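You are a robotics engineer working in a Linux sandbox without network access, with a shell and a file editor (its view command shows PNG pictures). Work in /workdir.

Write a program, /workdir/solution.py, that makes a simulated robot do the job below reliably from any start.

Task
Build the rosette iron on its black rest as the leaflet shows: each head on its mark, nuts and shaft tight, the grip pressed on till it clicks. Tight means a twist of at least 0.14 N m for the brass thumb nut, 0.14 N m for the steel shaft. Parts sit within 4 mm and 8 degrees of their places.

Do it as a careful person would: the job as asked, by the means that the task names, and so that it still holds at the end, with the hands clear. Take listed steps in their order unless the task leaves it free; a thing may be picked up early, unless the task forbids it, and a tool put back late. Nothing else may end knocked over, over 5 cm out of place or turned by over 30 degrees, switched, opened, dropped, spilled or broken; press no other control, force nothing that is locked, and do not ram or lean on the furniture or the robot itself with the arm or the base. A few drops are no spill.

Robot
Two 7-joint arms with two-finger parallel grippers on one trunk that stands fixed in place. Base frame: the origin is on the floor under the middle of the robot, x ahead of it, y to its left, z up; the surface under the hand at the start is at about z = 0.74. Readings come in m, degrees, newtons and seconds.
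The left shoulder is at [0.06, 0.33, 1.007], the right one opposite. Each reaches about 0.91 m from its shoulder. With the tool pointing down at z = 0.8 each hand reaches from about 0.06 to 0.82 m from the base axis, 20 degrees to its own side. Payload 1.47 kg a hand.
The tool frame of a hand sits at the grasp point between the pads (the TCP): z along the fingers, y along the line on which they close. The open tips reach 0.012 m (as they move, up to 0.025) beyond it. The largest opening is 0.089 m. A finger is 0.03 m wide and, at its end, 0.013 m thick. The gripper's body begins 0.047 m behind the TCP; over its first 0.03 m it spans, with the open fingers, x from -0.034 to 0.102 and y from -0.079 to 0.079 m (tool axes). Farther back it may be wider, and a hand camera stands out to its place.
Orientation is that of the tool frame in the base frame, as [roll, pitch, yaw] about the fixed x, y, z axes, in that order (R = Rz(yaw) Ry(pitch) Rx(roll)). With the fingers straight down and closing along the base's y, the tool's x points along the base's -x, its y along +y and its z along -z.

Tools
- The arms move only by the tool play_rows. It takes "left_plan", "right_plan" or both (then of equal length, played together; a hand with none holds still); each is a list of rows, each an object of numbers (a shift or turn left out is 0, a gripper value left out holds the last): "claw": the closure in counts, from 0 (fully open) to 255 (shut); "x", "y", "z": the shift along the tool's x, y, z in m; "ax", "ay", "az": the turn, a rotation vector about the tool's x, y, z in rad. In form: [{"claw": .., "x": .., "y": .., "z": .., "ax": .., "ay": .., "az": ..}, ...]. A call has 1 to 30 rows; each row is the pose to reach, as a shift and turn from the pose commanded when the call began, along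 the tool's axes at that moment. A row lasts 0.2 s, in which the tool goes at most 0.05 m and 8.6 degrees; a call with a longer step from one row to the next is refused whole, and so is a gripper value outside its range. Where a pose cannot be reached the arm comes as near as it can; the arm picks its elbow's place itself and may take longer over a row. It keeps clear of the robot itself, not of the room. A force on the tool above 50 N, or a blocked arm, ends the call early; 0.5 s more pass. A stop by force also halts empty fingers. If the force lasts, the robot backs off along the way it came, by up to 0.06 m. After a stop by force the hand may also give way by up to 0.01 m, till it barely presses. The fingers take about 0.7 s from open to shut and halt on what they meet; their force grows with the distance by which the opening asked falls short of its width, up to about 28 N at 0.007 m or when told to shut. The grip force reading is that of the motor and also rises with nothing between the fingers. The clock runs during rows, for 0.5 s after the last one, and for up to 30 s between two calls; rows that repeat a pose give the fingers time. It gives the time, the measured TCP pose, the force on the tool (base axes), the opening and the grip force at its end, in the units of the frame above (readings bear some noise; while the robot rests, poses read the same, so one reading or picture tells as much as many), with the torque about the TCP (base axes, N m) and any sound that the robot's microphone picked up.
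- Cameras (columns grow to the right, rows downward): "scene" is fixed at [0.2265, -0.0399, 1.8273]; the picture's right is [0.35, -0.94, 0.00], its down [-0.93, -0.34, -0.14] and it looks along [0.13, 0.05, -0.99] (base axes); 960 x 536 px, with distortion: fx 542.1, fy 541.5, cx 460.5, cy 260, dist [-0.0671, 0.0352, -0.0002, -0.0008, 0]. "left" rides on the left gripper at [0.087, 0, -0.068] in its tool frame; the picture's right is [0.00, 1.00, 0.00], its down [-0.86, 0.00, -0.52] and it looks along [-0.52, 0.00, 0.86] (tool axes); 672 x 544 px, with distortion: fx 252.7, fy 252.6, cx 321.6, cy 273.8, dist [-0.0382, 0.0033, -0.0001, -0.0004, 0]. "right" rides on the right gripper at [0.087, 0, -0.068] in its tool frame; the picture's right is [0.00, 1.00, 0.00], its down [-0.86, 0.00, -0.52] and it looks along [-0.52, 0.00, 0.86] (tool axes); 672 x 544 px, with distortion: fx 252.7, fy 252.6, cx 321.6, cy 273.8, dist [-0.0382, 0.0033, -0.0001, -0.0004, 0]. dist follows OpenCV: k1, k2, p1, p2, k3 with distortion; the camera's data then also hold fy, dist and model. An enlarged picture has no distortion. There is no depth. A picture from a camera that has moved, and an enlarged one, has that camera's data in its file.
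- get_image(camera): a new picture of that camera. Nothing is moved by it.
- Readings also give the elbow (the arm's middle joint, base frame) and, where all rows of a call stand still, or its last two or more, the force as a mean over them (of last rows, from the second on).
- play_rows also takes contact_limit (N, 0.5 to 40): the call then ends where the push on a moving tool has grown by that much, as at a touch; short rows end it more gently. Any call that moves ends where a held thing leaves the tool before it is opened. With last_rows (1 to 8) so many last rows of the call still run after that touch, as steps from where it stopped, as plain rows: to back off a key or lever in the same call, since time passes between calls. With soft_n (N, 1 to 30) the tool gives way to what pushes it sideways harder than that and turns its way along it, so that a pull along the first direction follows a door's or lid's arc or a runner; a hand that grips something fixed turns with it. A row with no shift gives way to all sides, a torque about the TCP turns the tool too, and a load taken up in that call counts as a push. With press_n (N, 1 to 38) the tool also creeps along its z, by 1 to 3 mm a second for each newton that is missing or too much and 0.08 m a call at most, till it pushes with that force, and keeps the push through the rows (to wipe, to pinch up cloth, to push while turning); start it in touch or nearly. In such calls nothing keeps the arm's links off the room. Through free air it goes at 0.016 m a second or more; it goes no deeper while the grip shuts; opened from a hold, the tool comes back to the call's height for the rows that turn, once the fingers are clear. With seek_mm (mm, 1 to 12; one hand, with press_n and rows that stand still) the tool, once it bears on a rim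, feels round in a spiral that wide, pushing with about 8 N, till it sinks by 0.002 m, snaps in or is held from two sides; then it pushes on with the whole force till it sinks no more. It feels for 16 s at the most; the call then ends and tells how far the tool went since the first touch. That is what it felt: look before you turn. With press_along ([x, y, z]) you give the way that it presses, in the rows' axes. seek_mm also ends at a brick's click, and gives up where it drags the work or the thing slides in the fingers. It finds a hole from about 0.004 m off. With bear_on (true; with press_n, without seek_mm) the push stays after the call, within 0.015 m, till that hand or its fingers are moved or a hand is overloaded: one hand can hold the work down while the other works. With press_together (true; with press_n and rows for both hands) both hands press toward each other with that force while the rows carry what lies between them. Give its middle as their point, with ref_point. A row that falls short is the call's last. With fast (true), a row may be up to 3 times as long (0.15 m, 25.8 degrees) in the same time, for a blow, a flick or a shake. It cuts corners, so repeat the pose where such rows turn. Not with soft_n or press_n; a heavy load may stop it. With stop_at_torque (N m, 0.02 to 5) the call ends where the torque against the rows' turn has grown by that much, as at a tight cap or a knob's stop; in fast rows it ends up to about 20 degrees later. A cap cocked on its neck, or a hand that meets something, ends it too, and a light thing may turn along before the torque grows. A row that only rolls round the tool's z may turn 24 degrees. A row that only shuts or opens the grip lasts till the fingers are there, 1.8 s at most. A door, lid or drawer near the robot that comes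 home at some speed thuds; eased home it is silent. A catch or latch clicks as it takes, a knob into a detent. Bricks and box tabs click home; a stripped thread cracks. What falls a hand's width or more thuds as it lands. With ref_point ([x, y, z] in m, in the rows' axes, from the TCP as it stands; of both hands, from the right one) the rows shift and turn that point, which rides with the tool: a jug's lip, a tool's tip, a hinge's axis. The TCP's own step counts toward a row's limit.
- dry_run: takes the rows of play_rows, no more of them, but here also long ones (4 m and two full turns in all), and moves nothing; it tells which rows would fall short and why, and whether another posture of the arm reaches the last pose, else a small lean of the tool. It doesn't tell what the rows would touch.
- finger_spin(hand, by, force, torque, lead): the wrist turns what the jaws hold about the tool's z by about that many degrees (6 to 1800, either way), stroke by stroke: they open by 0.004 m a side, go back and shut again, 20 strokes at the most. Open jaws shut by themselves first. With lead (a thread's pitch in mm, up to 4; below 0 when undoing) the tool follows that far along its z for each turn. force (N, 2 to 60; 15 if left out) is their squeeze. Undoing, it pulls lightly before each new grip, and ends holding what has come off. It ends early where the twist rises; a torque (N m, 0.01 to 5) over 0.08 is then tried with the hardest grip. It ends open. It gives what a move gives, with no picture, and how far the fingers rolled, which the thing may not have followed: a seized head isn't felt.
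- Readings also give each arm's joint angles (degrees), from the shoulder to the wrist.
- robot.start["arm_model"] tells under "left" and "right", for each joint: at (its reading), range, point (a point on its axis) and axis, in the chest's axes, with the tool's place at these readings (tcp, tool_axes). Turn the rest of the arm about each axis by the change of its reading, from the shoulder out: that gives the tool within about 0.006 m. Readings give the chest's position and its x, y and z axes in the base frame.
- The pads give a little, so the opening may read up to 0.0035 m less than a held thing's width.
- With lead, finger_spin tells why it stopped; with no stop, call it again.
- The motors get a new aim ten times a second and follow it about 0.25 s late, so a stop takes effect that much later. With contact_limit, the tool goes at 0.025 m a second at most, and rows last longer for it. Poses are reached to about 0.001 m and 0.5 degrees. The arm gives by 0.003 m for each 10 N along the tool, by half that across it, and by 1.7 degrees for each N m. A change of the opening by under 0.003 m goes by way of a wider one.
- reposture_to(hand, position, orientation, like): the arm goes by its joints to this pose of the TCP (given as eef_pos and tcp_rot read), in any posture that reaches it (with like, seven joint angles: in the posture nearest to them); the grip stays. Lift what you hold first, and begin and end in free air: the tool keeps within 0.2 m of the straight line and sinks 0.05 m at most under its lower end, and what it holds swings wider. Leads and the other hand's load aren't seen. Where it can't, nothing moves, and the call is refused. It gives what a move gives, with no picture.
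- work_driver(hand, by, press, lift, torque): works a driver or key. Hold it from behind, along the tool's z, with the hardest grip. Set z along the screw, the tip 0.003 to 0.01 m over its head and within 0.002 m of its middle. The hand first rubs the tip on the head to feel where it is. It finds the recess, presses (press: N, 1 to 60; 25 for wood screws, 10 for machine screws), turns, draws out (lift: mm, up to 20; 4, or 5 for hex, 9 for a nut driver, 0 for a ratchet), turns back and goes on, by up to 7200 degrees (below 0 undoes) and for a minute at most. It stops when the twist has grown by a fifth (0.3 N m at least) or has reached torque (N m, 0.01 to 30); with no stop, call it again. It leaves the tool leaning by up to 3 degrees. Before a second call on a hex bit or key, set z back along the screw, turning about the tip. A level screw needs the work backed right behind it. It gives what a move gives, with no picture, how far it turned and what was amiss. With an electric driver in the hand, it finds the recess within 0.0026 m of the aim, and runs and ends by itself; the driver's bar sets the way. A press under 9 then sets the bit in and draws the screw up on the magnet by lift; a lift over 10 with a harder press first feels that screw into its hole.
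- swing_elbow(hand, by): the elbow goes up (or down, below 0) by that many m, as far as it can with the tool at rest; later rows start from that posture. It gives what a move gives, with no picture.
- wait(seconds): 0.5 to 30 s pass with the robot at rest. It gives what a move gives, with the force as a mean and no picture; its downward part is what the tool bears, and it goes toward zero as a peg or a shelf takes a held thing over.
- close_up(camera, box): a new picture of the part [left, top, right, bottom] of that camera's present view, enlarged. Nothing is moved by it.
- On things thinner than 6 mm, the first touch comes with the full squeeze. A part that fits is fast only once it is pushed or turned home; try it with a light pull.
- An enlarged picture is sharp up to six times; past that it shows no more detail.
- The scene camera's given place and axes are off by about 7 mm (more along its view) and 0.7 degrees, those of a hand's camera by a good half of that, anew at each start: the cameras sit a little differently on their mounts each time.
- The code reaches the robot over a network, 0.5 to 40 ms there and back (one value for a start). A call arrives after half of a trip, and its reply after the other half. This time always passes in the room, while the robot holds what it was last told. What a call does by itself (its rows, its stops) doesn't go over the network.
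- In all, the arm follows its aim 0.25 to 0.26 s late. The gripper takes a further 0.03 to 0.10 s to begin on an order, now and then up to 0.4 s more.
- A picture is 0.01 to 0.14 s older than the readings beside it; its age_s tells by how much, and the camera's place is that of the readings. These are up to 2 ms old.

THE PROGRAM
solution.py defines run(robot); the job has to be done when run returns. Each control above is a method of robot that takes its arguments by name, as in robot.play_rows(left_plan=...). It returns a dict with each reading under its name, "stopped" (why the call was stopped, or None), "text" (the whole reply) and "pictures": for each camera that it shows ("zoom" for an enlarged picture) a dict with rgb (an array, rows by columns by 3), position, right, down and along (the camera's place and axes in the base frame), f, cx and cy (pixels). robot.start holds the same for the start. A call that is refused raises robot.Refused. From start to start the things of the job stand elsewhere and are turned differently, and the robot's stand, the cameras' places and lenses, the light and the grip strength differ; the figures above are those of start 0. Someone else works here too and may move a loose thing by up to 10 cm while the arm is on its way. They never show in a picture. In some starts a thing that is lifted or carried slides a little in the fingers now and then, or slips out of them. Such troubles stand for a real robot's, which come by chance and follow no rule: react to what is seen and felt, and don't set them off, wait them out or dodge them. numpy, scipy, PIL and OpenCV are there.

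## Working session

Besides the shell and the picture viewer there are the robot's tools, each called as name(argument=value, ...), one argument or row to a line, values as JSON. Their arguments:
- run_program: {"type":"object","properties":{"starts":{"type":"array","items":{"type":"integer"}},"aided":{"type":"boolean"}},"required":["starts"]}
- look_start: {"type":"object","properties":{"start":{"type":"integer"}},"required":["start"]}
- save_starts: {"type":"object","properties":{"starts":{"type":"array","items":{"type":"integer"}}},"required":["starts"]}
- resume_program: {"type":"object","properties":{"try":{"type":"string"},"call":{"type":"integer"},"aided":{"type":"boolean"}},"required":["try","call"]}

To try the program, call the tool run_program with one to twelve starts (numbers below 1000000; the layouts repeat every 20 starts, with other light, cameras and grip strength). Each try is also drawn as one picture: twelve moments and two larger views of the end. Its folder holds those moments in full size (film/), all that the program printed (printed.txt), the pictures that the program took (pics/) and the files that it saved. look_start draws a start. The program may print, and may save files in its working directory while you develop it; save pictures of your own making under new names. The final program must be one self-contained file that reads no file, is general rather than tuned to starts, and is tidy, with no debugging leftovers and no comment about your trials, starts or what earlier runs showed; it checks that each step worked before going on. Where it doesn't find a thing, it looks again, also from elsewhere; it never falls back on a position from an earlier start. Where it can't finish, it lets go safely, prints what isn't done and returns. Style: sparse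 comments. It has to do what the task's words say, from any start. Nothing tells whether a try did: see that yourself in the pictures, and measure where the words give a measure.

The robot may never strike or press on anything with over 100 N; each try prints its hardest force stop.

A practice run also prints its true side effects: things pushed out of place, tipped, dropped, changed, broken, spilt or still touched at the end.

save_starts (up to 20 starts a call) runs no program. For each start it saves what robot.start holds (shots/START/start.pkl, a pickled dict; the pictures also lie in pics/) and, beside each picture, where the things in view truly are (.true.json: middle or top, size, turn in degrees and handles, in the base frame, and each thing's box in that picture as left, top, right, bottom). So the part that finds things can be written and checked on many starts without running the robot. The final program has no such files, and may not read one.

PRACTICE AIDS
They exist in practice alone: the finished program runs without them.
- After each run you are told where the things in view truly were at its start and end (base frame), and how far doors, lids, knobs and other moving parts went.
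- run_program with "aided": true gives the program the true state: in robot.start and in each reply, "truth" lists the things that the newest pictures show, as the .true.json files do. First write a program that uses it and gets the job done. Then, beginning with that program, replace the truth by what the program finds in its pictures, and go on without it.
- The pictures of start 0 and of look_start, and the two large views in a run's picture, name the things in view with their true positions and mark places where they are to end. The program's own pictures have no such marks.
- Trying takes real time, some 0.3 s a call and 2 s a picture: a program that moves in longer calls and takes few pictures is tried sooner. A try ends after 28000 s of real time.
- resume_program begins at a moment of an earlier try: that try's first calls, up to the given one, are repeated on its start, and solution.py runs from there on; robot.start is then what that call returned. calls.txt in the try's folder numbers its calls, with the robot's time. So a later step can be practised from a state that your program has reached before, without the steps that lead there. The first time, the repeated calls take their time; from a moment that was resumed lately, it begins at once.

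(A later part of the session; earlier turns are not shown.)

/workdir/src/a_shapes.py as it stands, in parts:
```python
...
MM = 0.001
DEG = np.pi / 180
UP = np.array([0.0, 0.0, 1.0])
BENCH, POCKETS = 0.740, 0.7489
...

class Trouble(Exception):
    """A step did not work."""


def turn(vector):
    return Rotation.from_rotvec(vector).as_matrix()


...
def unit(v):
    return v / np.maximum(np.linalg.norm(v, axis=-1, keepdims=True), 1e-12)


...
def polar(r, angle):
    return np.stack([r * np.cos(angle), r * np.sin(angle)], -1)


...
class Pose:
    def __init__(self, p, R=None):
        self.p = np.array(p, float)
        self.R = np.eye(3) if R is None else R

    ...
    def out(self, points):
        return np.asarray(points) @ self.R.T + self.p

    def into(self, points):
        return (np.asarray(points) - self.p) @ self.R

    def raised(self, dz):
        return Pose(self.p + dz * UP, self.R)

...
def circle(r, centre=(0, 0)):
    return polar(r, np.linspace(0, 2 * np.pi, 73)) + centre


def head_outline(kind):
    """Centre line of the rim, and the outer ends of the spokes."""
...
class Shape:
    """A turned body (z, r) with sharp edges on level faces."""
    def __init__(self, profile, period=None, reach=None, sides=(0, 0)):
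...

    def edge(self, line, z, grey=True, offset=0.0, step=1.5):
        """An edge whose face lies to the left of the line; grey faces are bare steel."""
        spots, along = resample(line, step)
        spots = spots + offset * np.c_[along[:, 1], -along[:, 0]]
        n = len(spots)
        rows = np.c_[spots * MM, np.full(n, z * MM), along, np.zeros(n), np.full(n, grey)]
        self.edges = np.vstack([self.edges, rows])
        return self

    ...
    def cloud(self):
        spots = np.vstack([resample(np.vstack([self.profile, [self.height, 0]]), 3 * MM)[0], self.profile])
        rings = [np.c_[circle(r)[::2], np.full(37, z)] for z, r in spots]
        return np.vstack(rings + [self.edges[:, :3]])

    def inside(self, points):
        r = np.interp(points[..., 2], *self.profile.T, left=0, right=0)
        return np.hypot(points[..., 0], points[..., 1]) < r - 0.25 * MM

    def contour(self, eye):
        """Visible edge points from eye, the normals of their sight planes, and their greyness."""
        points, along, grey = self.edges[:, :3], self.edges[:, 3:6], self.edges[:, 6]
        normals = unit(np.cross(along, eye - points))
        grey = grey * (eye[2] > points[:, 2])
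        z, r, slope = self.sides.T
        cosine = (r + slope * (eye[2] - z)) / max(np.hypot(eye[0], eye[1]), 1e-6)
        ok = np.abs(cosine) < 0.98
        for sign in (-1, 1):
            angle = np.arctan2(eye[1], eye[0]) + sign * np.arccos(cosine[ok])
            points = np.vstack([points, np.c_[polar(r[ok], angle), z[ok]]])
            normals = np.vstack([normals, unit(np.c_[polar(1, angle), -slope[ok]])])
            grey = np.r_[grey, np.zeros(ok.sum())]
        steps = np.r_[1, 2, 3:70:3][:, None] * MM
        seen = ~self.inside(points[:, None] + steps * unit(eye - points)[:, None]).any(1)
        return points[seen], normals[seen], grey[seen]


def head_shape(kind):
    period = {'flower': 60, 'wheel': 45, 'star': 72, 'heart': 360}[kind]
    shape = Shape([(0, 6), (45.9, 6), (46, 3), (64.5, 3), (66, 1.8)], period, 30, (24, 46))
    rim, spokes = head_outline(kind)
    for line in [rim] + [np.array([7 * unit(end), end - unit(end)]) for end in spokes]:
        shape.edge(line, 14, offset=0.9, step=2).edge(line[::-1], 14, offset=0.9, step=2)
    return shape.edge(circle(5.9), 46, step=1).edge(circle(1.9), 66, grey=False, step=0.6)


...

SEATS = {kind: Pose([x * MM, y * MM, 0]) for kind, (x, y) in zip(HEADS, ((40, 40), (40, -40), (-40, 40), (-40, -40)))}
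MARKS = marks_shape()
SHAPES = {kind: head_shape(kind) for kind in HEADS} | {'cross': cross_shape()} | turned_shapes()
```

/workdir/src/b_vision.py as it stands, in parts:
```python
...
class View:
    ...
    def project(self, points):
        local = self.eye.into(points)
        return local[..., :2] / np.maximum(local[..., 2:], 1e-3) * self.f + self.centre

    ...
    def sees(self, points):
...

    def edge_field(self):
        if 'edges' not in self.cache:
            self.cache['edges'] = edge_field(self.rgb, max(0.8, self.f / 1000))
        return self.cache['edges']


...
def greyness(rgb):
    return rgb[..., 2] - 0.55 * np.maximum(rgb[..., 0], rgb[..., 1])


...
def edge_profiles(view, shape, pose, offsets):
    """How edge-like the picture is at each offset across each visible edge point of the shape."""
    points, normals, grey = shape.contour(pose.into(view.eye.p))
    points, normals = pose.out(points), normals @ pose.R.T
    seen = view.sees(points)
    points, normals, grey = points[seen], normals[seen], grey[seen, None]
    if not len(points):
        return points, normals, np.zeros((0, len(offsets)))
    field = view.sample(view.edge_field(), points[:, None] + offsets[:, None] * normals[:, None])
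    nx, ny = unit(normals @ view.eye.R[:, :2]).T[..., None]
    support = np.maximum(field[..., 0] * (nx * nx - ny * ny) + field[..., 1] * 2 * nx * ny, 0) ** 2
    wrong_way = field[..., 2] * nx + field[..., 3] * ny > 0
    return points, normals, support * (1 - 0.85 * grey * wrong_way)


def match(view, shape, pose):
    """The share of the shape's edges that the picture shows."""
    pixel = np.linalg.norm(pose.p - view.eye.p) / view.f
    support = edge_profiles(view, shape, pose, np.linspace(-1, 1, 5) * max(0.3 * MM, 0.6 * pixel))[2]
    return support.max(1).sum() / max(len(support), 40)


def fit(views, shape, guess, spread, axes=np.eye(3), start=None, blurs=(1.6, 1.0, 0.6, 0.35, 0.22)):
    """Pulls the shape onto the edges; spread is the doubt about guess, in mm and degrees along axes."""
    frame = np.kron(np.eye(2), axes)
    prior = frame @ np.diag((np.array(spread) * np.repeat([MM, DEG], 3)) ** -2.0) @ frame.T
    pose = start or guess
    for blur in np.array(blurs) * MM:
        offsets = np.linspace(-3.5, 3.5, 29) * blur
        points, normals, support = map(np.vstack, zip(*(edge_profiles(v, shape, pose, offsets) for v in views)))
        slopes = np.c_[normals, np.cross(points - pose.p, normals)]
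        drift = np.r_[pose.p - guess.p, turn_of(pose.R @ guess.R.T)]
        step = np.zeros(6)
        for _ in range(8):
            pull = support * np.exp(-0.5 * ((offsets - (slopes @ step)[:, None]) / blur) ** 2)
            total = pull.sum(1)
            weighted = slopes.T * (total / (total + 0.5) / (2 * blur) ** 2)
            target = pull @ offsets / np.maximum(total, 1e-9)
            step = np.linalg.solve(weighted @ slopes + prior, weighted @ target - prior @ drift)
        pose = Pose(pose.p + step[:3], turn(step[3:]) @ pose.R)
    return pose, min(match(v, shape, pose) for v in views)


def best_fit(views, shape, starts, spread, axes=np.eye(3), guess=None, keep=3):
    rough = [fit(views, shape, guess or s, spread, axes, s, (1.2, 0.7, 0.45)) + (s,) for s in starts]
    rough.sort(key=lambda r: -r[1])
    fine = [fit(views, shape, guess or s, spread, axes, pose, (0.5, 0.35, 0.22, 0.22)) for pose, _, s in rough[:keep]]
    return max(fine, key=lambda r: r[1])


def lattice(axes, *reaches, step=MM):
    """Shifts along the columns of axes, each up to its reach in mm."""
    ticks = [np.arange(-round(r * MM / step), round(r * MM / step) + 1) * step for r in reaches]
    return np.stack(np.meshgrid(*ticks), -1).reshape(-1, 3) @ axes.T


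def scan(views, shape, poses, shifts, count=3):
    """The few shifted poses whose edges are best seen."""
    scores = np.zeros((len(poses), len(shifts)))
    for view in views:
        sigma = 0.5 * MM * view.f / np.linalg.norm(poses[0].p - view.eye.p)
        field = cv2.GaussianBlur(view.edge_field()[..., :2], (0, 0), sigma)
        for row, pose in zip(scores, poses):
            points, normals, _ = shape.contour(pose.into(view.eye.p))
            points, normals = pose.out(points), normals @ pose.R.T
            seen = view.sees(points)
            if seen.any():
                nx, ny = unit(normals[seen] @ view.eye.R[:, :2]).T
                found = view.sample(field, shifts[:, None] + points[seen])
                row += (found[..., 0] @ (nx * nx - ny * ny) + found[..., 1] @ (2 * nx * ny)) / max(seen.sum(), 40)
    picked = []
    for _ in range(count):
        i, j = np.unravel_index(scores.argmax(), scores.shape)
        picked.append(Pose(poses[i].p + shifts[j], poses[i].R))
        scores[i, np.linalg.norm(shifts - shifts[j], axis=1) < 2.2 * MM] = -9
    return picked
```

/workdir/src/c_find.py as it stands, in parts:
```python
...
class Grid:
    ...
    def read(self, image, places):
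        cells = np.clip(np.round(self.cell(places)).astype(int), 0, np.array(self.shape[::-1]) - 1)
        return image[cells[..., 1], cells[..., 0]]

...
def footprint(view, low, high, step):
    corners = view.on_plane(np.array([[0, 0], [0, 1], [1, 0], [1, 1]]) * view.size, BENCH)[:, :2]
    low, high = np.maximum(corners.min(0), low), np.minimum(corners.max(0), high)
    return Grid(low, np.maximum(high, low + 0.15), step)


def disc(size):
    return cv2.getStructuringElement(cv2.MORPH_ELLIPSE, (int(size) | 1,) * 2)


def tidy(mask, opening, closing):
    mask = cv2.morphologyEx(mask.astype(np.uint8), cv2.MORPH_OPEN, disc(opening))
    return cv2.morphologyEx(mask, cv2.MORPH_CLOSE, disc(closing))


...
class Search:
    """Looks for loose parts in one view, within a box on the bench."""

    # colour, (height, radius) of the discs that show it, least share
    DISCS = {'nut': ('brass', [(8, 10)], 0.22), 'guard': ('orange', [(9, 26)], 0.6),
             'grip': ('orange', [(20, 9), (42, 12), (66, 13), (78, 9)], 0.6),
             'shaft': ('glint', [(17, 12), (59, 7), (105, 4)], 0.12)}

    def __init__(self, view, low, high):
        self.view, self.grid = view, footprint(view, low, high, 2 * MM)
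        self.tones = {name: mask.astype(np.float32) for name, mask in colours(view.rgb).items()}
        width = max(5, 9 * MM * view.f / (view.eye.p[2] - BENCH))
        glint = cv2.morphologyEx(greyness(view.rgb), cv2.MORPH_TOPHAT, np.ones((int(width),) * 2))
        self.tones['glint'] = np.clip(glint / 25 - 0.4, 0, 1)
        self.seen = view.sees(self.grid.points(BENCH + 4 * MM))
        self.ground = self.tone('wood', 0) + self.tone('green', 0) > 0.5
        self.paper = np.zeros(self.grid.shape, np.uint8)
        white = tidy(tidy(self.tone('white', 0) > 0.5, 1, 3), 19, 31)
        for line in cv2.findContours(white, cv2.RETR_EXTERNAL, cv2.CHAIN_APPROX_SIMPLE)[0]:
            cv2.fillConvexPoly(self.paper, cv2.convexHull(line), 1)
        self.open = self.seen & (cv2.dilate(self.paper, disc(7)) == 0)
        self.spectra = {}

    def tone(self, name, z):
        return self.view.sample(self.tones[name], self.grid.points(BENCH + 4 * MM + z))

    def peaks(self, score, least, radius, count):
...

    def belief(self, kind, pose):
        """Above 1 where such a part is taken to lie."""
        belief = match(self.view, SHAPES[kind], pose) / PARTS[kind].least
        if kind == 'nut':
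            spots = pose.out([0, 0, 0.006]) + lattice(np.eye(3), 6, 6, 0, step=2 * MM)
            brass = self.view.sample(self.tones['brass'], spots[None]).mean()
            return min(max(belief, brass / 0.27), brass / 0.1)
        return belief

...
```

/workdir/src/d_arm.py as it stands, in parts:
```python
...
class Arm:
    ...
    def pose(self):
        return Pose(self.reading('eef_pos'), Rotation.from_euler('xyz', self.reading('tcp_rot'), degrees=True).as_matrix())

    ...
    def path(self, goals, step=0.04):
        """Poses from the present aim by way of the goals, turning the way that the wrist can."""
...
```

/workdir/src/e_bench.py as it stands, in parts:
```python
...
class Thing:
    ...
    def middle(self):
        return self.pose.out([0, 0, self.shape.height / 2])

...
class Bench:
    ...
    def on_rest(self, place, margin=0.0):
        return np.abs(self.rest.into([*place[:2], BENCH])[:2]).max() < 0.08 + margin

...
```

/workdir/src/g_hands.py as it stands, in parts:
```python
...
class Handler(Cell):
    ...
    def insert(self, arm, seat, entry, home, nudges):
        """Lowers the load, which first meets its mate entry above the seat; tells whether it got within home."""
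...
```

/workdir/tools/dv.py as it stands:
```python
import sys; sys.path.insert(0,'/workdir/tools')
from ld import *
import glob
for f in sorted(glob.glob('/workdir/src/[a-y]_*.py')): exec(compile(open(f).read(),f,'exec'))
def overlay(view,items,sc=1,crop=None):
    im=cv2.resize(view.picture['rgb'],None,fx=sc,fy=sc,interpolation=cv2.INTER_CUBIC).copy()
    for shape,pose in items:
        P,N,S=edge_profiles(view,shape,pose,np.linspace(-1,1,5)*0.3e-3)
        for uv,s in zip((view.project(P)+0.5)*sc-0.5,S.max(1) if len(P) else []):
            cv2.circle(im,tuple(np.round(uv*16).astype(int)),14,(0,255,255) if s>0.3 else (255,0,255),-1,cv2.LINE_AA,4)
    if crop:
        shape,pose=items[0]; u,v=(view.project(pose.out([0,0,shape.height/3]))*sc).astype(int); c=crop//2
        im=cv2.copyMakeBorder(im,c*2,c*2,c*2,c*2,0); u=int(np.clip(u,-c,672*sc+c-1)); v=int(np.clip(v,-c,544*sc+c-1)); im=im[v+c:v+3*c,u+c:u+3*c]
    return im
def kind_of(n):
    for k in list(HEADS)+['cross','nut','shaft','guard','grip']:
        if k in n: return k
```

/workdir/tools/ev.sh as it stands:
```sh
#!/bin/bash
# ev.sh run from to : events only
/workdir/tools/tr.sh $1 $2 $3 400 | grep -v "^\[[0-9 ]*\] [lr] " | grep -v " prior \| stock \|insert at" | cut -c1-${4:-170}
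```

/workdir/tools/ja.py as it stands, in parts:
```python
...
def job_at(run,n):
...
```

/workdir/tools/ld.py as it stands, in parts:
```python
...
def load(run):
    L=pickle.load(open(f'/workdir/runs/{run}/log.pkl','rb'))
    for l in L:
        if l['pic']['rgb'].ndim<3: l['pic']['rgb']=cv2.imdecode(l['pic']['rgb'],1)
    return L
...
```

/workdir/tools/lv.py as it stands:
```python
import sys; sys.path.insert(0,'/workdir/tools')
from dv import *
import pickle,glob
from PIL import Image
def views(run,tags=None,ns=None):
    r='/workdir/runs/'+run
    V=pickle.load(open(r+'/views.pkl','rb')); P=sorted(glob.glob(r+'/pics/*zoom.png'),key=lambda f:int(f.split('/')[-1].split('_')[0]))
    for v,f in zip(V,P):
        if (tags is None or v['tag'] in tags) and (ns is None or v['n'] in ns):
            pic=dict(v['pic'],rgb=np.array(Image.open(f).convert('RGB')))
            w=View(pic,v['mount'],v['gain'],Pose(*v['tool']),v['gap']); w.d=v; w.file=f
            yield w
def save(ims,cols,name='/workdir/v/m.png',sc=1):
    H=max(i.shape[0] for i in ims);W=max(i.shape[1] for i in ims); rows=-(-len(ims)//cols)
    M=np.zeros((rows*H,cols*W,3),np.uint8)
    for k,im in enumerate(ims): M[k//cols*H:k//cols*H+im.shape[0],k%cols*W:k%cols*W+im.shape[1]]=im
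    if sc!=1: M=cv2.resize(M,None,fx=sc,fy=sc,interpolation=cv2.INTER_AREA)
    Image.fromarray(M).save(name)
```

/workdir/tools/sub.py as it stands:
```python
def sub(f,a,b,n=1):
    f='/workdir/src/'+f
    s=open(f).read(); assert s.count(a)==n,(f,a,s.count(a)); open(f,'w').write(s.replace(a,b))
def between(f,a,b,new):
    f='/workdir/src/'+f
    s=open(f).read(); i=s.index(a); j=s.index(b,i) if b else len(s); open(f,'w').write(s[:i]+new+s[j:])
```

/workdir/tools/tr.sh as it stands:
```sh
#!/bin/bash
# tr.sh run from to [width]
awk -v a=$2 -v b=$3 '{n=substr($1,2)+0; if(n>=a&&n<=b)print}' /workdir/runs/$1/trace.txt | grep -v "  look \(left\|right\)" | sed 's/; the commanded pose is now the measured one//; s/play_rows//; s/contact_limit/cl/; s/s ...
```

View /workdir/v/m.png

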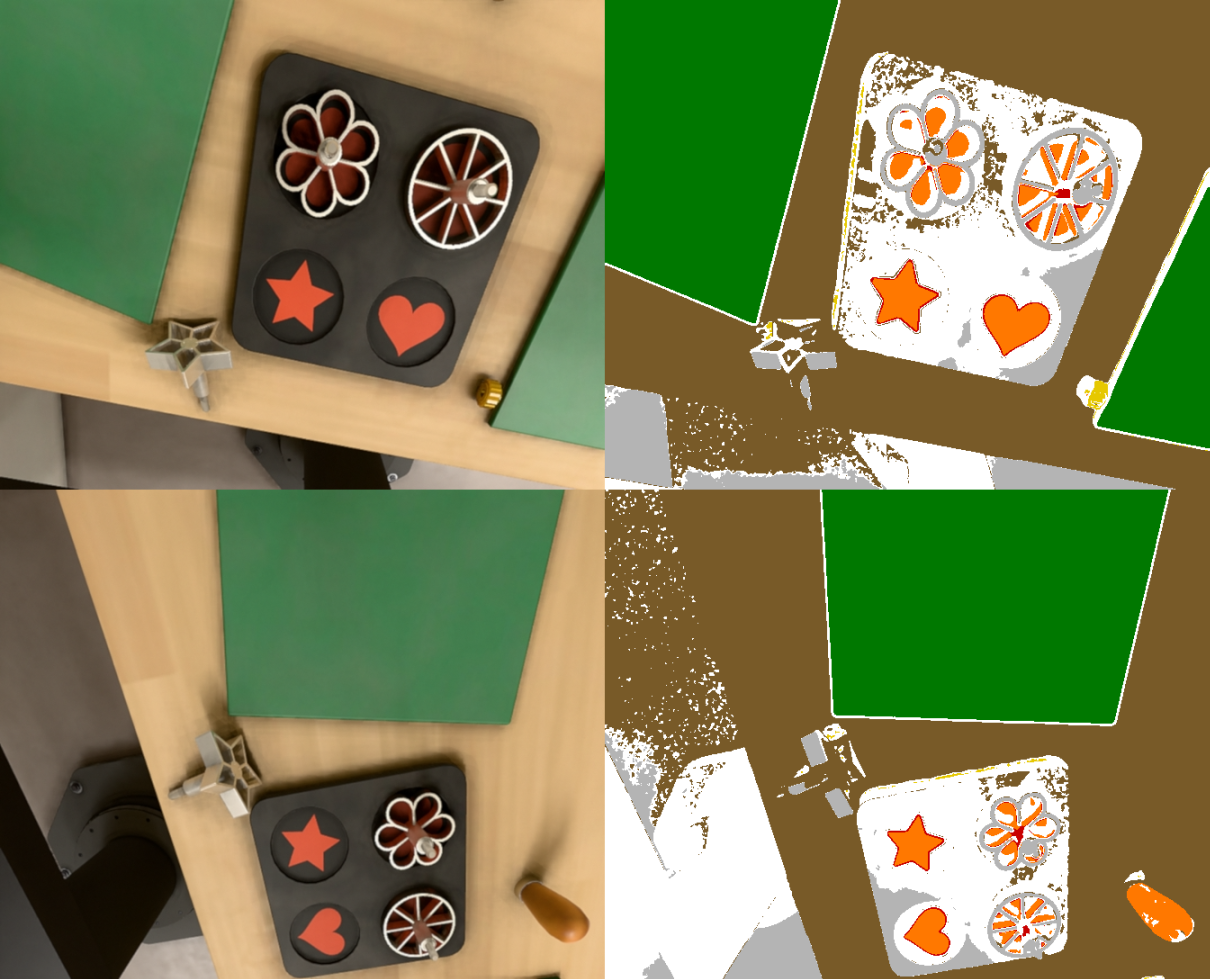

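```bash
cd /workdir; cat > /tmp/t5.py <<'EOF'
import re,pickle,numpy as np
for run in ('013_start22','013_start26','014_start43','014_start59'):
    L=open(f'/workdir/runs/{run}/trace.txt').read().split('\n'); V=pickle.load(open(f'/workdir/runs/{run}/views.pkl','rb'))
    for i,l in enumerate(L):
        if 'left the tool' in l and 'TROUBLE' not in l:
            n=int(l[1:].split()[0]); m=[x for x in L[:i] if ' measure ' in x][-1]; kind=m.split()[3]
            pos=lambda s:np.array([float(x) for x in re.findall(r'\[\s*(-?[\d.]+)\s+(-?[\d.]+)\s+(-?[\d.]+)\s*\]',s)[0]])
            before={tuple(t['centre']) for v in V if v['n']<n for t in v['truth'] if kind in t['name']}
            after=[(t['centre'],t['tilt']) for v in V if n<v['n']<n+14 for t in v['truth'] if kind in t['name'] and tuple(t['centre']) not in before]
            print(run[-2:],n,kind,'from',pos(m).round(),'stop',pos(l).round(),re.search(r'play_rows (\d+)',l)[1],re.search(r'in row (\d+)',l)[1],'thud' in l,'landed',after[:1],'rest',V[-1]['rest'][0][:2].round(2))
EOF
python3 /tmp/t5.py; for s in 014_start53 014_start44; do tools/ev.sh $s 0 999 150 | grep -B3 -A1 "TROUBLE" | grep -v PEEK | head -40; done
```

```text
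22 227 nut from [ 515. -122.  740.] stop [464. -42. 875.] 10 7 False landed [([0.516, -0.125, 0.746], 0)] rest [ 0.45 -0.01]
22 236 nut from [ 637. -358.  750.] stop [ 587. -273.  887.] 18 7 False landed [([0.69, -0.342, 0.75], 90)] rest [ 0.45 -0.01]
22 294 nut from [ 516. -124.  740.] stop [502. -83. 874.] 9 7 False landed [([0.548, -0.112, 0.746], 180)] rest [ 0.45 -0.01]
26 184 cross from [ 703. -433.  740.] stop [ 644. -344.  917.] 21 8 False landed [] rest [ 0.4  -0.01]
26 457 shaft from [ 520. -220.  749.] stop [ 469. -129.  908.] 13 8 False landed [([0.518, -0.221, 0.799], 0)] rest [ 0.4  -0.01]
26 559 guard from [ 586. -347.  745.] stop [402. -14. 990.] 17 17 True landed [([0.447, -0.118, 0.752], 16)] rest [ 0.4  -0.01]
43 94 star from [468. 358. 744.] stop [414. 180. 823.] 12 12 True landed [([0.341, 0.242, 0.753], 113)] rest [0.45 0.14]
59 113 cross from [ 356. -281.  746.] stop [ 366. -207.  883.] 16 7 False landed [([0.357, -0.284, 0.761], 7)] rest [0.4  0.09]
59 148 nut from [565.  70. 739.] stop [455. 104. 876.] 12 8 False landed [([0.558, 0.122, 0.746], 180)] rest [0.4  0.09]
59 158 nut from [560. 123. 740.] stop [378. 136. 875.] 11 10 True landed [([0.539, 0.129, 0.746], 180)] rest [0.4  0.09]
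59 352 nut from [ 578. -118.  746.] stop [529. -61. 847.] 9 7 False landed [([0.524, 0.017, 0.746], 180)] rest [0.4  0.09]
59 505 shaft from [ 535. -143.  748.] stop [487. -63. 911.] 12 7 False landed [([0.535, -0.144, 0.799], 0)] rest [0.4  0.09]
[39 59] CAL [ 1.11 -2.93 2.8 ] [ 0.07 -0.06 -0.11] [400.4 -59. 748.8] yaw -0.0 tilt 0.0 rms 0.092
[49 76] STEP the flower head
[53 83] measure flower [459.1 114.7 744.9] yaw 39.8 tilt 0.0 score 0.60 ERR [ 0.1 0.7 -0.1] tyaw 0.2 ttilt 0
[58 92] TROUBLE the flower does not lie in the fingers as it was taken
[65 103] TROUBLE the flower is not where it was
[69 109] measure flower [390.5 150.6 745.1] yaw 16.4 tilt 0.0 score 0.64 ERR [0.5 0.6 0.1] tyaw -0.4 ttilt 0
--
[109 168] DONE the star head cpu 29
[109 168] STEP the heart head
[113 174] measure heart [577.1 -12.5 739.7] yaw -52.1 tilt 0.0 score 0.01 ERR [ -1.9 -66.5 -0.3] tyaw -24.9 ttilt 0
[115 176] TROUBLE the heart is not where it was
[119 184] measure heart [580.7 50.4 739.3] yaw -77.2 tilt 0.0 score 0.56 ERR [ 1.7 -3.6 -0.7] tyaw 0.2 ttilt 0
--
[214 358] inserted False off [ 1. 1. 26.2] yaw -0.0 tilt 0.2
[216 359] hold nut [ 0.5 0.3 26.1] yaw -74.8 tilt 179.9 score 0.27 ERR [ 0.8 0.6 -0.6] tyaw -0.0 ttilt 0
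[216 359] locate flower [441.3 -18.6 749. ] yaw 0.0 tilt 0.1 score 0.47 ERR [ 0.4 0.4 -0. ] tyaw -0.0 ttilt 0
[216 359] TROUBLE the right hand has no room or reach there
[224 392] measure nut [ 268. -295.3 739. ] yaw 0.1 tilt 0.0 score 0.46 ERR [ 1. 0.7 -1. ] tyaw 0.0 ttilt 0
--
[346 632] inserted False off [ 0.4 1.2 25.9] yaw 0.1 tilt 0.2
[348 633] hold nut [-1. 0.2 26.1] yaw -44.8 tilt 179.4 score 0.39 ERR [1.6 0.4 0.4] tyaw 0.0 ttilt 1
[348 633] locate wheel [440.4 -99.6 748.9] yaw -0.7 tilt 0.1 score 0.54 ERR [ 0.4 0.4 -0.1] tyaw -0.3 ttilt 0
[348 633] TROUBLE the right hand has no room or reach there
[356 646] measure nut [ 449.7 -248.1 747.7] yaw 56.7 tilt 0.0 score 0.53 ERR [ 0.7 0.9 -0.3] tyaw -0.0 ttilt 0
[124 190] DONE the cross cpu 31
[124 190] STEP the nut on the star head
[128 197] measure nut [ 333.8 -423.4 740.2] yaw -0.0 tilt 0.0 score 0.00 ERR [-92.2 -16.4 0.2] tyaw 0.0 ttilt 0
[130 202] TROUBLE the nut is not where it was
[134 208] measure nut [ 425.5 -407.1 739.9] yaw 0.1 tilt 0.0 score 0.36 ERR [-0.5 -0.1 -0.1] tyaw 0.0 ttilt 0
--
[182 308] locate star [410. 31.7 748.9] yaw -3.8 tilt 0.0 score 0.54 ERR [-1. -2.3 -0.1] tyaw -0.2 ttilt 0
[182 308] DONE the nut on the star head cpu 42
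[182 308] STEP the nut on the flower head
[184 317] TROUBLE the nut is not where it was
[189 327] measure nut [ 337.5 -112.3 739.2] yaw 0.1 tilt 0.0 score 0.39 ERR [-0.5 -0.3 -0.8] tyaw -0.0 ttilt 0
--
[291 542] DONE the nut on the heart head cpu 58
[291 542] STEP the nut on the wheel head
[296 551] measure nut [ 630. -355. 743.9] yaw -1.8 tilt 29.1 score 0.28 ERR [ 2. 0.9 -0.8] tyaw -0.0 ttilt 46
[299 558] TROUBLE the right arm did not get through: it fell short
[303 563] measure nut [ 627.7 -355.8 745.1] yaw -1.3 tilt 41.7 score 0.34 ERR [ 0.7 0.4 -0.4] tyaw 0.0 ttilt 46
[306 572] TROUBLE the right hand has no room or reach there
[316 588] measure nut [ 661.3 -366.3 740. ] yaw -0.2 tilt 0.0 score 0.42 ERR [0.3 0.7 0. ] tyaw -0.0 ttilt 0
```

```bash
cd /workdir; tools/tr.sh 014_start53 53 62 200 | grep -v stock; tools/tr.sh 014_start44 296 309 200 | grep -v stock; cat > /tmp/t6.py <<'EOF'
import sys; sys.path.insert(0,'/workdir/tools')
from ja import *
ims=[]
for w in views('014_start53',['present'],[57,58]):
    k,p,R_=w.d['load']; ims.append(overlay(w,[(SHAPES[k],w.tool*Pose(p,R_))])); print([(t['centre'],t['tilt'],t['yaw']) for t in w.d['truth'] if k in t['name']], (w.tool*Pose(p,R_)).out([0,0,.033]))
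for w in views('014_start59',None,[344,355]): ims.append(w.picture['rgb'])
j=job_at('014_start59',346); print([(t.kind,t.pose.p.round(3)) for t in j.bench.loose]); print([(t['name'],t['centre']) for t in j.last['truth']])
save(ims,3,sc=0.7)
EOF
python3 /tmp/t6.py
```

```text
[53 83] measure flower [459.1 114.7 744.9] yaw 39.8 tilt 0.0 score 0.60 ERR [ 0.1 0.7 -0.1] tyaw 0.2 ttilt 0
[54 85] l 2 [458.7 115. 845.2] [-179.9, 0.0, -95.4] F [0.2, 0.0, -0.5] Mz -0.03 gap 0.0353 q [-19, 10, 48, 130, -11, 43, -59] 
[55 88] l 14 {'cl': 4} [458.8 114.3 789.5] [-179.9, 0.0, -95.4] F [-0.1, 0.0, -0.8] Mz -0.02 gap 0.0353 q [-14, 19, 42, 131, -22, 36, -51] 
[56 89] l 1 [458.9 114.7 789.6] [-179.9, 0.0, -95.4] F [-0.3, -0.7, 0.0] Mz -0.04 gap 0.0116 q [-14, 19, 42, 131, -22, 36, -51] 
[57 92] l 11 [440. -18.3 825.6] [179.9, -0.1, -75.2] F [0.8, -0.4, -1.0] Mz -0.01 gap 0.0116 q [3, 26, 43, 116, -24, 47, -16] 
[58 92] prior [ 0. 0. 44.7] yaw -135.2 tilt 180.0
[58 92] TROUBLE the flower does not lie in the fingers as it was taken
[59 96] l 12 [396.1 141.1 814.8] [-179.9, 12.8, -59.1] F [-1.3, 2.2, 8.5] Mz 0.04 gap 0.0116 q [-11, 9, 43, 135, -16, 51, -15] 
[60 97] l 2 [396.6 139.6 814.3] [-180.0, 12.8, -59.6] F [-4.3, 3.9, 16.1] Mz 0.01 gap 0.0116 q [-11, 10, 43, 134, -16, 51, -15] 
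[61 98] l 15 {'cl': 3} [396.2 139.5 813.1] [179.9, 12.5, -59.6] F [-1.6, 1.3, 2.2] Mz -0.01 gap 0.0116 q [-11, 10, 43, 135, -16, 51, -16] stop 2 : TOUCH got
[62 99] l 1 [397. 138.3 813. ] [179.9, 12.5, -59.6] F [0.3, -0.4, -0.3] Mz -0.02 gap 0.0248 q [-11, 10, 43, 134, -16, 51, -15] 
[296 551] measure nut [ 630. -355. 743.9] yaw -1.8 tilt 29.1 score 0.28 ERR [ 2. 0.9 -0.8] tyaw -0.0 ttilt 46
[297 555] r 3 [ 628.5 -347. 916.4] [179.3, -7.7, -59.5] F [1.2, 0.2, 0.0] Mz 0.03 gap 0.0355 q [1, 19, -1, 102, -8, 56, 64] 
[298 557] r reposture_to 0 [ 616.5 -352.8 917.2] [179.8, 29.1, -1.4] F [-0.3, 0.3, 0.6] Mz -0.01 gap 0.0355 q [-4, 51, 3, 49, -2, 109, 0] 
[299 558] r 5 [ 648. -354.4 849.5] [179.7, 29.0, -1.6] F [0.3, 0.0, 0.9] Mz 0.01 gap 0.0355 q [-3, 71, 2, 23, -3, 114, 0] right hand out of reach, approached as far as the arm can: row 3 (row 3: the a
[299 558] TROUBLE the right arm did not get through: it fell short
[300 560] r 7 [ 591.6 -355.6 951.9] [-179.8, 0.2, -1.2] F [1.0, -0.6, -0.7] Mz -0.01 gap 0.0355 q [-2, 13, 0, 104, 0, 64, -2] 
[302 563] r 7 [ 646.7 -354.4 817.7] [-179.9, 12.5, 1.5] F [-0.2, -0.3, 0.2] Mz -0.01 gap 0.0355 q [-2, 42, 0, 80, -1, 71, -3] 
[303 563] measure nut [ 627.7 -355.8 745.1] yaw -1.3 tilt 41.7 score 0.34 ERR [ 0.7 0.4 -0.4] tyaw 0.0 ttilt 46
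[304 568] r 2 [ 654.2 -354. 818.7] [-179.8, 17.6, 3.8] F [0.1, -0.3, 0.0] Mz 0.01 gap 0.0355 q [-2, 49, 0, 68, -2, 81, -5] 
[305 571] r 13 {'cl': 4} [ 638. -355.1 770.8] [-179.8, 17.6, 3.8] F [0.1, 0.1, -0.2] Mz -0.01 gap 0.0355 q [-2, 49, 0, 76, -2, 73, -5] 
[306 572] r 1 [ 638.4 -355.3 771.1] [-179.8, 17.6, 3.8] F [0.3, 0.0, 0.0] Mz -0.03 gap 0.0213 q [-2, 49, 0, 76, -2, 73, -5] 
[306 572] TROUBLE the right hand has no room or reach there
[307 575] r 12 [ 658. -368.2 789.4] [180.0, -13.9, -3.6] F [0.9, 0.0, -0.5] Mz 0.02 gap 0.0213 q [-3, 30, -1, 111, 1, 24, -1] 
[308 578] r 15 {'cl': 3} [ 657.8 -366.7 769.2] [-179.8, -14.3, -3.6] F [-0.4, -0.1, 0.3] Mz -0.02 gap 0.0213 q [-3, 33, 0, 112, 1, 21, -1] stop 13 : TOUCH got
[309 579] r 1 [ 657.8 -366.7 769.2] [-179.8, -14.3, -3.6] F [0.1, -0.2, 0.2] Mz -0.01 gap 0.033 q [-3, 33, 0, 112, 1, 21, -1] 
[([0.44, -0.02, 0.791], 1, 90.0)] [ 0.441 -0.018  0.814]
[('guard', array([ 0.45 , -0.083,  0.747])), ('shaft', array([ 0.535, -0.143,  0.747])), ('grip', array([0.517, 0.069, 0.743])), ('nut', array([ 0.585, -0.118,  0.746]))]
[('star head', [0.363, 0.129, 0.782]), ('heart head', [0.356, 0.051, 0.782]), ('wheel head', [0.441, 0.05, 0.782]), ('flower head', [0.44, 0.131, 0.782]), ('steel cross', [0.4, 0.09, 0.81]), ('copper splash guard', [0.45, -0.083, 0.753]), ('brass thumb nut', [0.36, 0.129, 0.805]), ('brass thumb nut', [0.44, 0.131, 0.805]), ('brass thumb nut', [0.361, 0.05, 0.805]), ('brass thumb nut', [0.582, -0.119, 0.75]), ('steel shaft', [0.535, -0.143, 0.799]), ('wooden grip', [0.517, 0.069, 0.782]), ('green drying board', [0.435, -0.155, 0.759]), ('iron leaflet', [0.769, 0.089, 0.873]), ('black iron rest', [0.4, 0.09, 0.746]), ('green silicone mat', [0.417, 0.354, 0.742])]
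```

View /workdir/v/m.png

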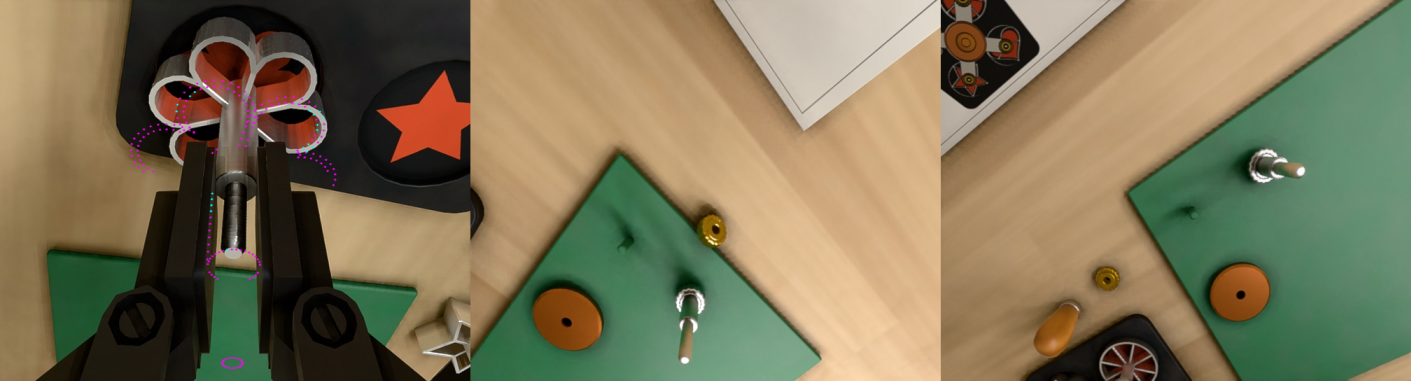

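```bash
cd /workdir; cp -r src src_014; cat > /tmp/e1.py <<'EOF'
import sys; sys.path.insert(0,'/workdir/tools')
from sub import *
f='a_shapes.py'
sub(f,'''class Trouble(Exception):
    """A step did not work."""
''','''class Trouble(Exception):
    """A step did not work."""


class NoRoom(Trouble):
    """No pose of the hand is both in reach and clear of other things."""
''')
sub(f,'''    def edge(self, line, z, grey=True, offset=0.0, step=1.5):
        """An edge whose face lies to the left of the line; grey faces are bare steel."""''','''    def edge(self, line, z, face=0, offset=0.0, step=1.5):
        """An edge; a bare steel face to the left of the line looks up (1) or down (-1)."""''')
sub(f,'np.full(n, grey)]','np.full(n, face)]')
sub(f,'''their sight planes, and their greyness."""
        points, along, grey = self.edges[:, :3], self.edges[:, 3:6], self.edges[:, 6]
        normals = unit(np.cross(along, eye - points))
        grey = grey * (eye[2] > points[:, 2])
''','''their sight planes, and their faces."""
        edges = self.edges[self.edges[:, 6] * (eye[2] - self.edges[:, 2]) >= 0]
        points, faces = edges[:, :3], edges[:, 6]
        normals = unit(np.cross(edges[:, 3:6], eye - points))
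''')
sub(f,'grey = np.r_[grey, np.zeros(ok.sum())]','faces = np.r_[faces, np.zeros(ok.sum())]')
sub(f,'return points[seen], normals[seen], grey[seen]','return points[seen], normals[seen], faces[seen]')
between(f,"    for line in [rim] +","SEATS = {",'''    lines = [rim] + [np.array([7 * unit(end), end - unit(end)]) for end in spokes]
    for (z, face), line, way in product(((14, 1), (0, -1)), lines, (1, -1)):
        shape.edge(line[::way], z, face, offset=0.9, step=2)
    return shape.edge(circle(5.9), 46, 1, step=1).edge(circle(1.9), 66, step=0.6)


def cross_shape():
    shape = Shape([(0, 10), (17.9, 10), (18, 4), (28.5, 4), (30, 3)], 90, 67)
    end = polar(10.3, np.linspace(-90, 90, 7) * DEG) + [56.57, 0]
    for (z, face), angle in product(((4, 1), (0, -1)), (45, 135, 225, 315)):
        R = turn(UP * angle * DEG)[:2, :2]
        shape.edge(np.vstack([[12, -10.3], end, [12, 10.3]]) @ R.T, z, face, step=2.5)
        shape.edge(circle(4.25, [56.57, 0])[::-1] @ R.T, z, face, step=1.2)
    return shape.edge(circle(9.8), 18)


def turned_shapes():
    nut = Shape([(0, 7.3), (0.7, 8), (2.3, 8), (2.4, 9.8), (3.2, 10.6), (11.2, 10.6), (12, 9.8)], sides=(1, 11))
    for r, z in ((3.75, 0), (7.2, 0), (8, 2.3), (10.6, 3.2), (10.6, 11.2), (9.8, 12), (7.2, 12), (3.75, 12)):
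        nut.edge(circle(r), z, step=0.5 if r < 8 else 1)
    shaft = Shape([(0, 11.5), (14, 11.5), (14.1, 8.5), (15, 8.5), (15.1, 6.5), (55.5, 6.5), (55.6, 3.8), (99, 3.8),
                   (102, 2.3)], sides=(1, 99))
    for r, z, face, step in ((11.5, 0, -1, 1), (11.5, 13.8, 1, 1), (6.5, 55.5, 1, 0.8), (2.3, 102, 1, 0.6)):
        shaft.edge(circle(r), z, face, step=step)
    guard = Shape([(0, 28), (8, 28), (10, 26)], sides=(0, 8))
    for r, z in ((4.45, 0), (28, 0), (28, 8), (26, 10), (4.45, 10)):
        guard.edge(circle(r), z, step=0.6 if r < 8 else 2)
    grip = Shape([(0, 10.4), (11.5, 10.4), (11.6, 9.5), (30, 11.7), (45, 13), (64.5, 13.5), (76, 11.5), (84, 5.5)],
                 sides=(1, 84))
    for r, z in ((10.4, 0), (10.2, 11.5), (11.5, 76)):
        grip.edge(circle(r), z, step=1.2)
    return {'nut': nut, 'shaft': shaft, 'guard': guard, 'grip': grip}


def marks_shape():
    shape = Shape([(0, 0), (0.1, 0)], 360, 113)
    for kind, seat in SEATS.items():
        shape.edge(0.85 * head_outline(kind)[0] + seat.p[:2] / MM, 0)
    return shape


''')
sub(f,'''    def inside(self, points):''','''    def attitudes(self, tilts, step):
        """Orientations at these tilts, leaning every way and rolled about the shape's own axis."""
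        return [turn(UP * way * DEG) @ turn([0, tilt * DEG, 0]) @ turn(UP * roll * DEG)
                for tilt in tilts for way in range(0, 360 if tilt % 180 else 1, step)
                for roll in range(0, self.period or 1, step)]

    def inside(self, points):''')
f='b_vision.py'
sub(f,'''    points, normals, grey = shape.contour(pose.into(view.eye.p))
    points, normals = pose.out(points), normals @ pose.R.T
    seen = view.sees(points)
    points, normals, grey = points[seen], normals[seen], grey[seen, None]
''','''    points, normals, faces = shape.contour(pose.into(view.eye.p))
    points, normals = pose.out(points), normals @ pose.R.T
    seen = view.sees(points)
    points, normals, grey = points[seen], normals[seen], (faces[seen, None] > 0) & (pose.tilt < 45)
''')
sub(f,'''    return pose, min(match(v, shape, pose) for v in views)
''','''    scores = [match(view, shape, pose) for view in views]
    return pose, min(np.average(scores, weights=[view.f for view in views]), 1.5 * min(scores))
''')
sub(f,'''def best_fit(views, shape, starts, spread, axes=np.eye(3), guess=None, keep=3):
    rough = [fit(views, shape, guess or s, spread, axes, s, (1.2, 0.7, 0.45)) + (s,) for s in starts]
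    rough.sort(key=lambda r: -r[1])
    fine = [fit(views, shape, guess or s, spread, axes, pose, (0.5, 0.35, 0.22, 0.22)) for pose, _, s in rough[:keep]]
''','''def best_fit(views, shape, starts, spread, axes=np.eye(3), keep=3):
    rough = [fit(views, shape, s, spread, axes, s, (1.2, 0.7, 0.45)) + (s,) for s in starts]
    rough.sort(key=lambda r: -r[1])
    fine = [fit(views, shape, s, spread, axes, pose, (0.5, 0.35, 0.22, 0.22)) for pose, _, s in rough[:keep]]
''')
sub(f,'def scan(views, shape, poses, shifts, count=3):','def scan(views, shape, poses, shifts, count=3, blur=0.5):')
sub(f,'sigma = 0.5 * MM * view.f','sigma = blur * MM * view.f')
sub(f,'scores[i, np.linalg.norm(shifts - shifts[j], axis=1) < 2.2 * MM] = -9','scores[i, np.linalg.norm(shifts - shifts[j], axis=1) < 4.4 * blur * MM] = -9')
sub(f,'''    def edge_field(self):''','''    def silhouettes(self, things):
        mask = np.zeros(self.size[::-1], np.uint8)
        for thing in things:
            pixels = np.clip(self.project(thing.pose.out(thing.shape.cloud[::3])), -3000, 3000)
            cv2.fillConvexPoly(mask, cv2.convexHull(np.int32(pixels)), 1)
        return cv2.dilate(mask, disc(11))

    def edge_field(self):''')
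f='c_find.py'
sub(f,'''    def __init__(self, view, low, high):
        self.view, self.grid = view, footprint(view, low, high, 2 * MM)
''','''    def __init__(self, view, bench):
        self.view, self.grid = view, footprint(view, bench.low, bench.high, 2 * MM)
''')
sub(f,'''        self.seen = view.sees(self.grid.points(BENCH + 4 * MM))
        self.ground = self.tone('wood', 0) + self.tone('green', 0) > 0.5
''','''        self.tones['brass'] *= 1 - view.silhouettes([t for t in bench.built.values() if t.kind == 'nut'])
        self.seen = view.sees(self.grid.points(BENCH + 4 * MM))
        self.on_rest = bench.on_rest(self.grid.points(0))
        self.ground = self.tone('wood', 0) + self.tone('green', 0) > 0.5
''')
sub(f,'''tidy(tidy(self.tone('white', 0) > 0.5, 1, 3), 19, 31)''','''tidy(tidy((self.tone('white', 0) > 0.5) & ~self.on_rest, 1, 3), 19, 31)''')
sub(f,'''    """Looks for loose parts in one view, within a box on the bench."""''','''    """Looks for loose parts in one view."""''')
sub(f,'''    def belief(self, kind, pose):''','''    def tangles(self, known, count):
        """Places with edges in all directions that no known thing accounts for."""
        field = self.view.edge_field()[..., :2] * (1 - self.view.silhouettes(known))[..., None]
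        field = field * (np.linalg.norm(field, axis=2, keepdims=True) > 0.3)
        sigma = 8 * MM * self.view.f / (self.view.eye.p[2] - BENCH)
        smooth = cv2.GaussianBlur(np.dstack([field, np.linalg.norm(field, axis=2)]), (0, 0), sigma)
        self.tones['tangle'] = smooth[..., 2] - np.linalg.norm(smooth[..., :2], axis=2)
        return [place for place, _ in self.peaks(self.tone('tangle', 12 * MM), 0.008, 0.04, count)]

    def belief(self, kind, pose):''')
EOF
python3 /tmp/e1.py; grep -n "rod" src/*.py | head -3
cat > /tmp/t7.py <<'EOF'
import sys; sys.path.insert(0,'/workdir/tools')
from lv import *
import time
Bench.on_rest=lambda s,p,margin=0: np.abs((np.asarray(p)[...,:2]-s.rest.p[:2])@s.rest.R[:2,:2]).max(-1)<0.08+margin
ims=[]
for w in views('014_start43',['look_over'],[96,98]):
    b=Bench(Pose(*w.d['rest'])); b.built={k:Thing(a,Pose(p,R_)) for k,(a,p,R_) in w.d['built'].items()}; b.loose=[Thing(k,Pose(p,R_),s) for k,p,R_,s in w.d['loose']]
    S=Search(w,b); S.ground|=S.on_rest
    spots=S.tangles(b.loose+list(b.built.values()),6)
    items=[]
    for p in spots:
      for kind in ('star','flower'):
        sh=SHAPES[kind]; t0=time.time()
        poses=[Pose([*p,0],R_)*Pose([0,0,-0.007]) for R_ in sh.attitudes([115],12)]
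        poses=[q.raised(BENCH+0.002-q.out(sh.cloud)[:,2].min()) for q in poses]
        st=scan([w],sh,poses,lattice(np.eye(3),20,20,0,step=2*MM),8,1.0)
        q,sc=best_fit([w],sh,st,(6,6,4,8,8,8))
        print(kind,p.round(3),round(float(S.grid.read(S.tone('tangle',0.012),p)),3),Thing(kind,q).middle.round(3),round(q.tilt),round(sc,2),round(time.time()-t0,1))
        if kind=='star': items.append((sh,q))
    ims.append(overlay(w,items))
save(ims,2)
EOF
python3 /tmp/t7.py
```

```text
src/a_shapes.py:5:from itertools import product
src/a_shapes.py:181:    for (z, face), line, way in product(((14, 1), (0, -1)), lines, (1, -1)):
src/a_shapes.py:189:    for (z, face), angle in product(((4, 1), (0, -1)), (45, 135, 225, 315)):
star [0.378 0.23 ] 0.256 [0.341 0.24  0.757] 112 0.44 3.8
flower [0.378 0.23 ] 0.256 [0.407 0.203 0.763] 107 0.47 5.3
star [0.37 0.26] 0.241 [0.341 0.24  0.757] 112 0.44 4.0
flower [0.37 0.26] 0.241 [0.398 0.252 0.76 ] 116 0.2 5.1
star [0.354 0.254] 0.227 [0.341 0.24  0.757] 112 0.44 4.1
flower [0.354 0.254] 0.227 [0.398 0.249 0.76 ] 116 0.19 4.3
star [0.352 0.014] 0.158 [ 0.385 -0.007  0.76 ] 111 0.62 3.4
flower [0.352 0.014] 0.158 [ 0.386 -0.006  0.763] 111 0.62 4.4
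star [0.222 0.342] 0.134 [0.23  0.303 0.758] 115 0.57 1.8
flower [0.222 0.342] 0.134 [0.241 0.302 0.758] 115 0.63 1.8
star [0.396 0.17 ] 0.13 [0.401 0.154 0.757] 118 0.23 3.4
flower [0.396 0.17 ] 0.13 [0.404 0.162 0.766] 116 0.2 5.6
star [0.378 0.233] 0.347 [0.342 0.24  0.758] 113 0.44 4.0
flower [0.378 0.233] 0.347 [0.402 0.261 0.763] 112 0.23 4.1
star [0.37  0.265] 0.254 [0.342 0.24  0.758] 113 0.44 3.2
flower [0.37  0.265] 0.254 [0.4   0.252 0.767] 110 0.24 3.9
star [0.358 0.241] 0.247 [0.342 0.24  0.758] 113 0.44 3.9
flower [0.358 0.241] 0.247 [0.4   0.252 0.767] 110 0.24 4.3
star [0.316 0.235] 0.151 [0.342 0.23  0.759] 109 0.74 3.5
flower [0.316 0.235] 0.151 [0.343 0.231 0.762] 109 0.76 3.6
star [0.396 0.173] 0.135 [0.413 0.189 0.754] 112 0.24 3.2
flower [0.396 0.173] 0.135 [0.413 0.189 0.753] 112 0.21 4.0
star [0.416 0.165] 0.131 [0.414 0.189 0.754] 112 0.25 3.5
flower [0.416 0.165] 0.131 [0.413 0.189 0.753] 112 0.21 4.2
```

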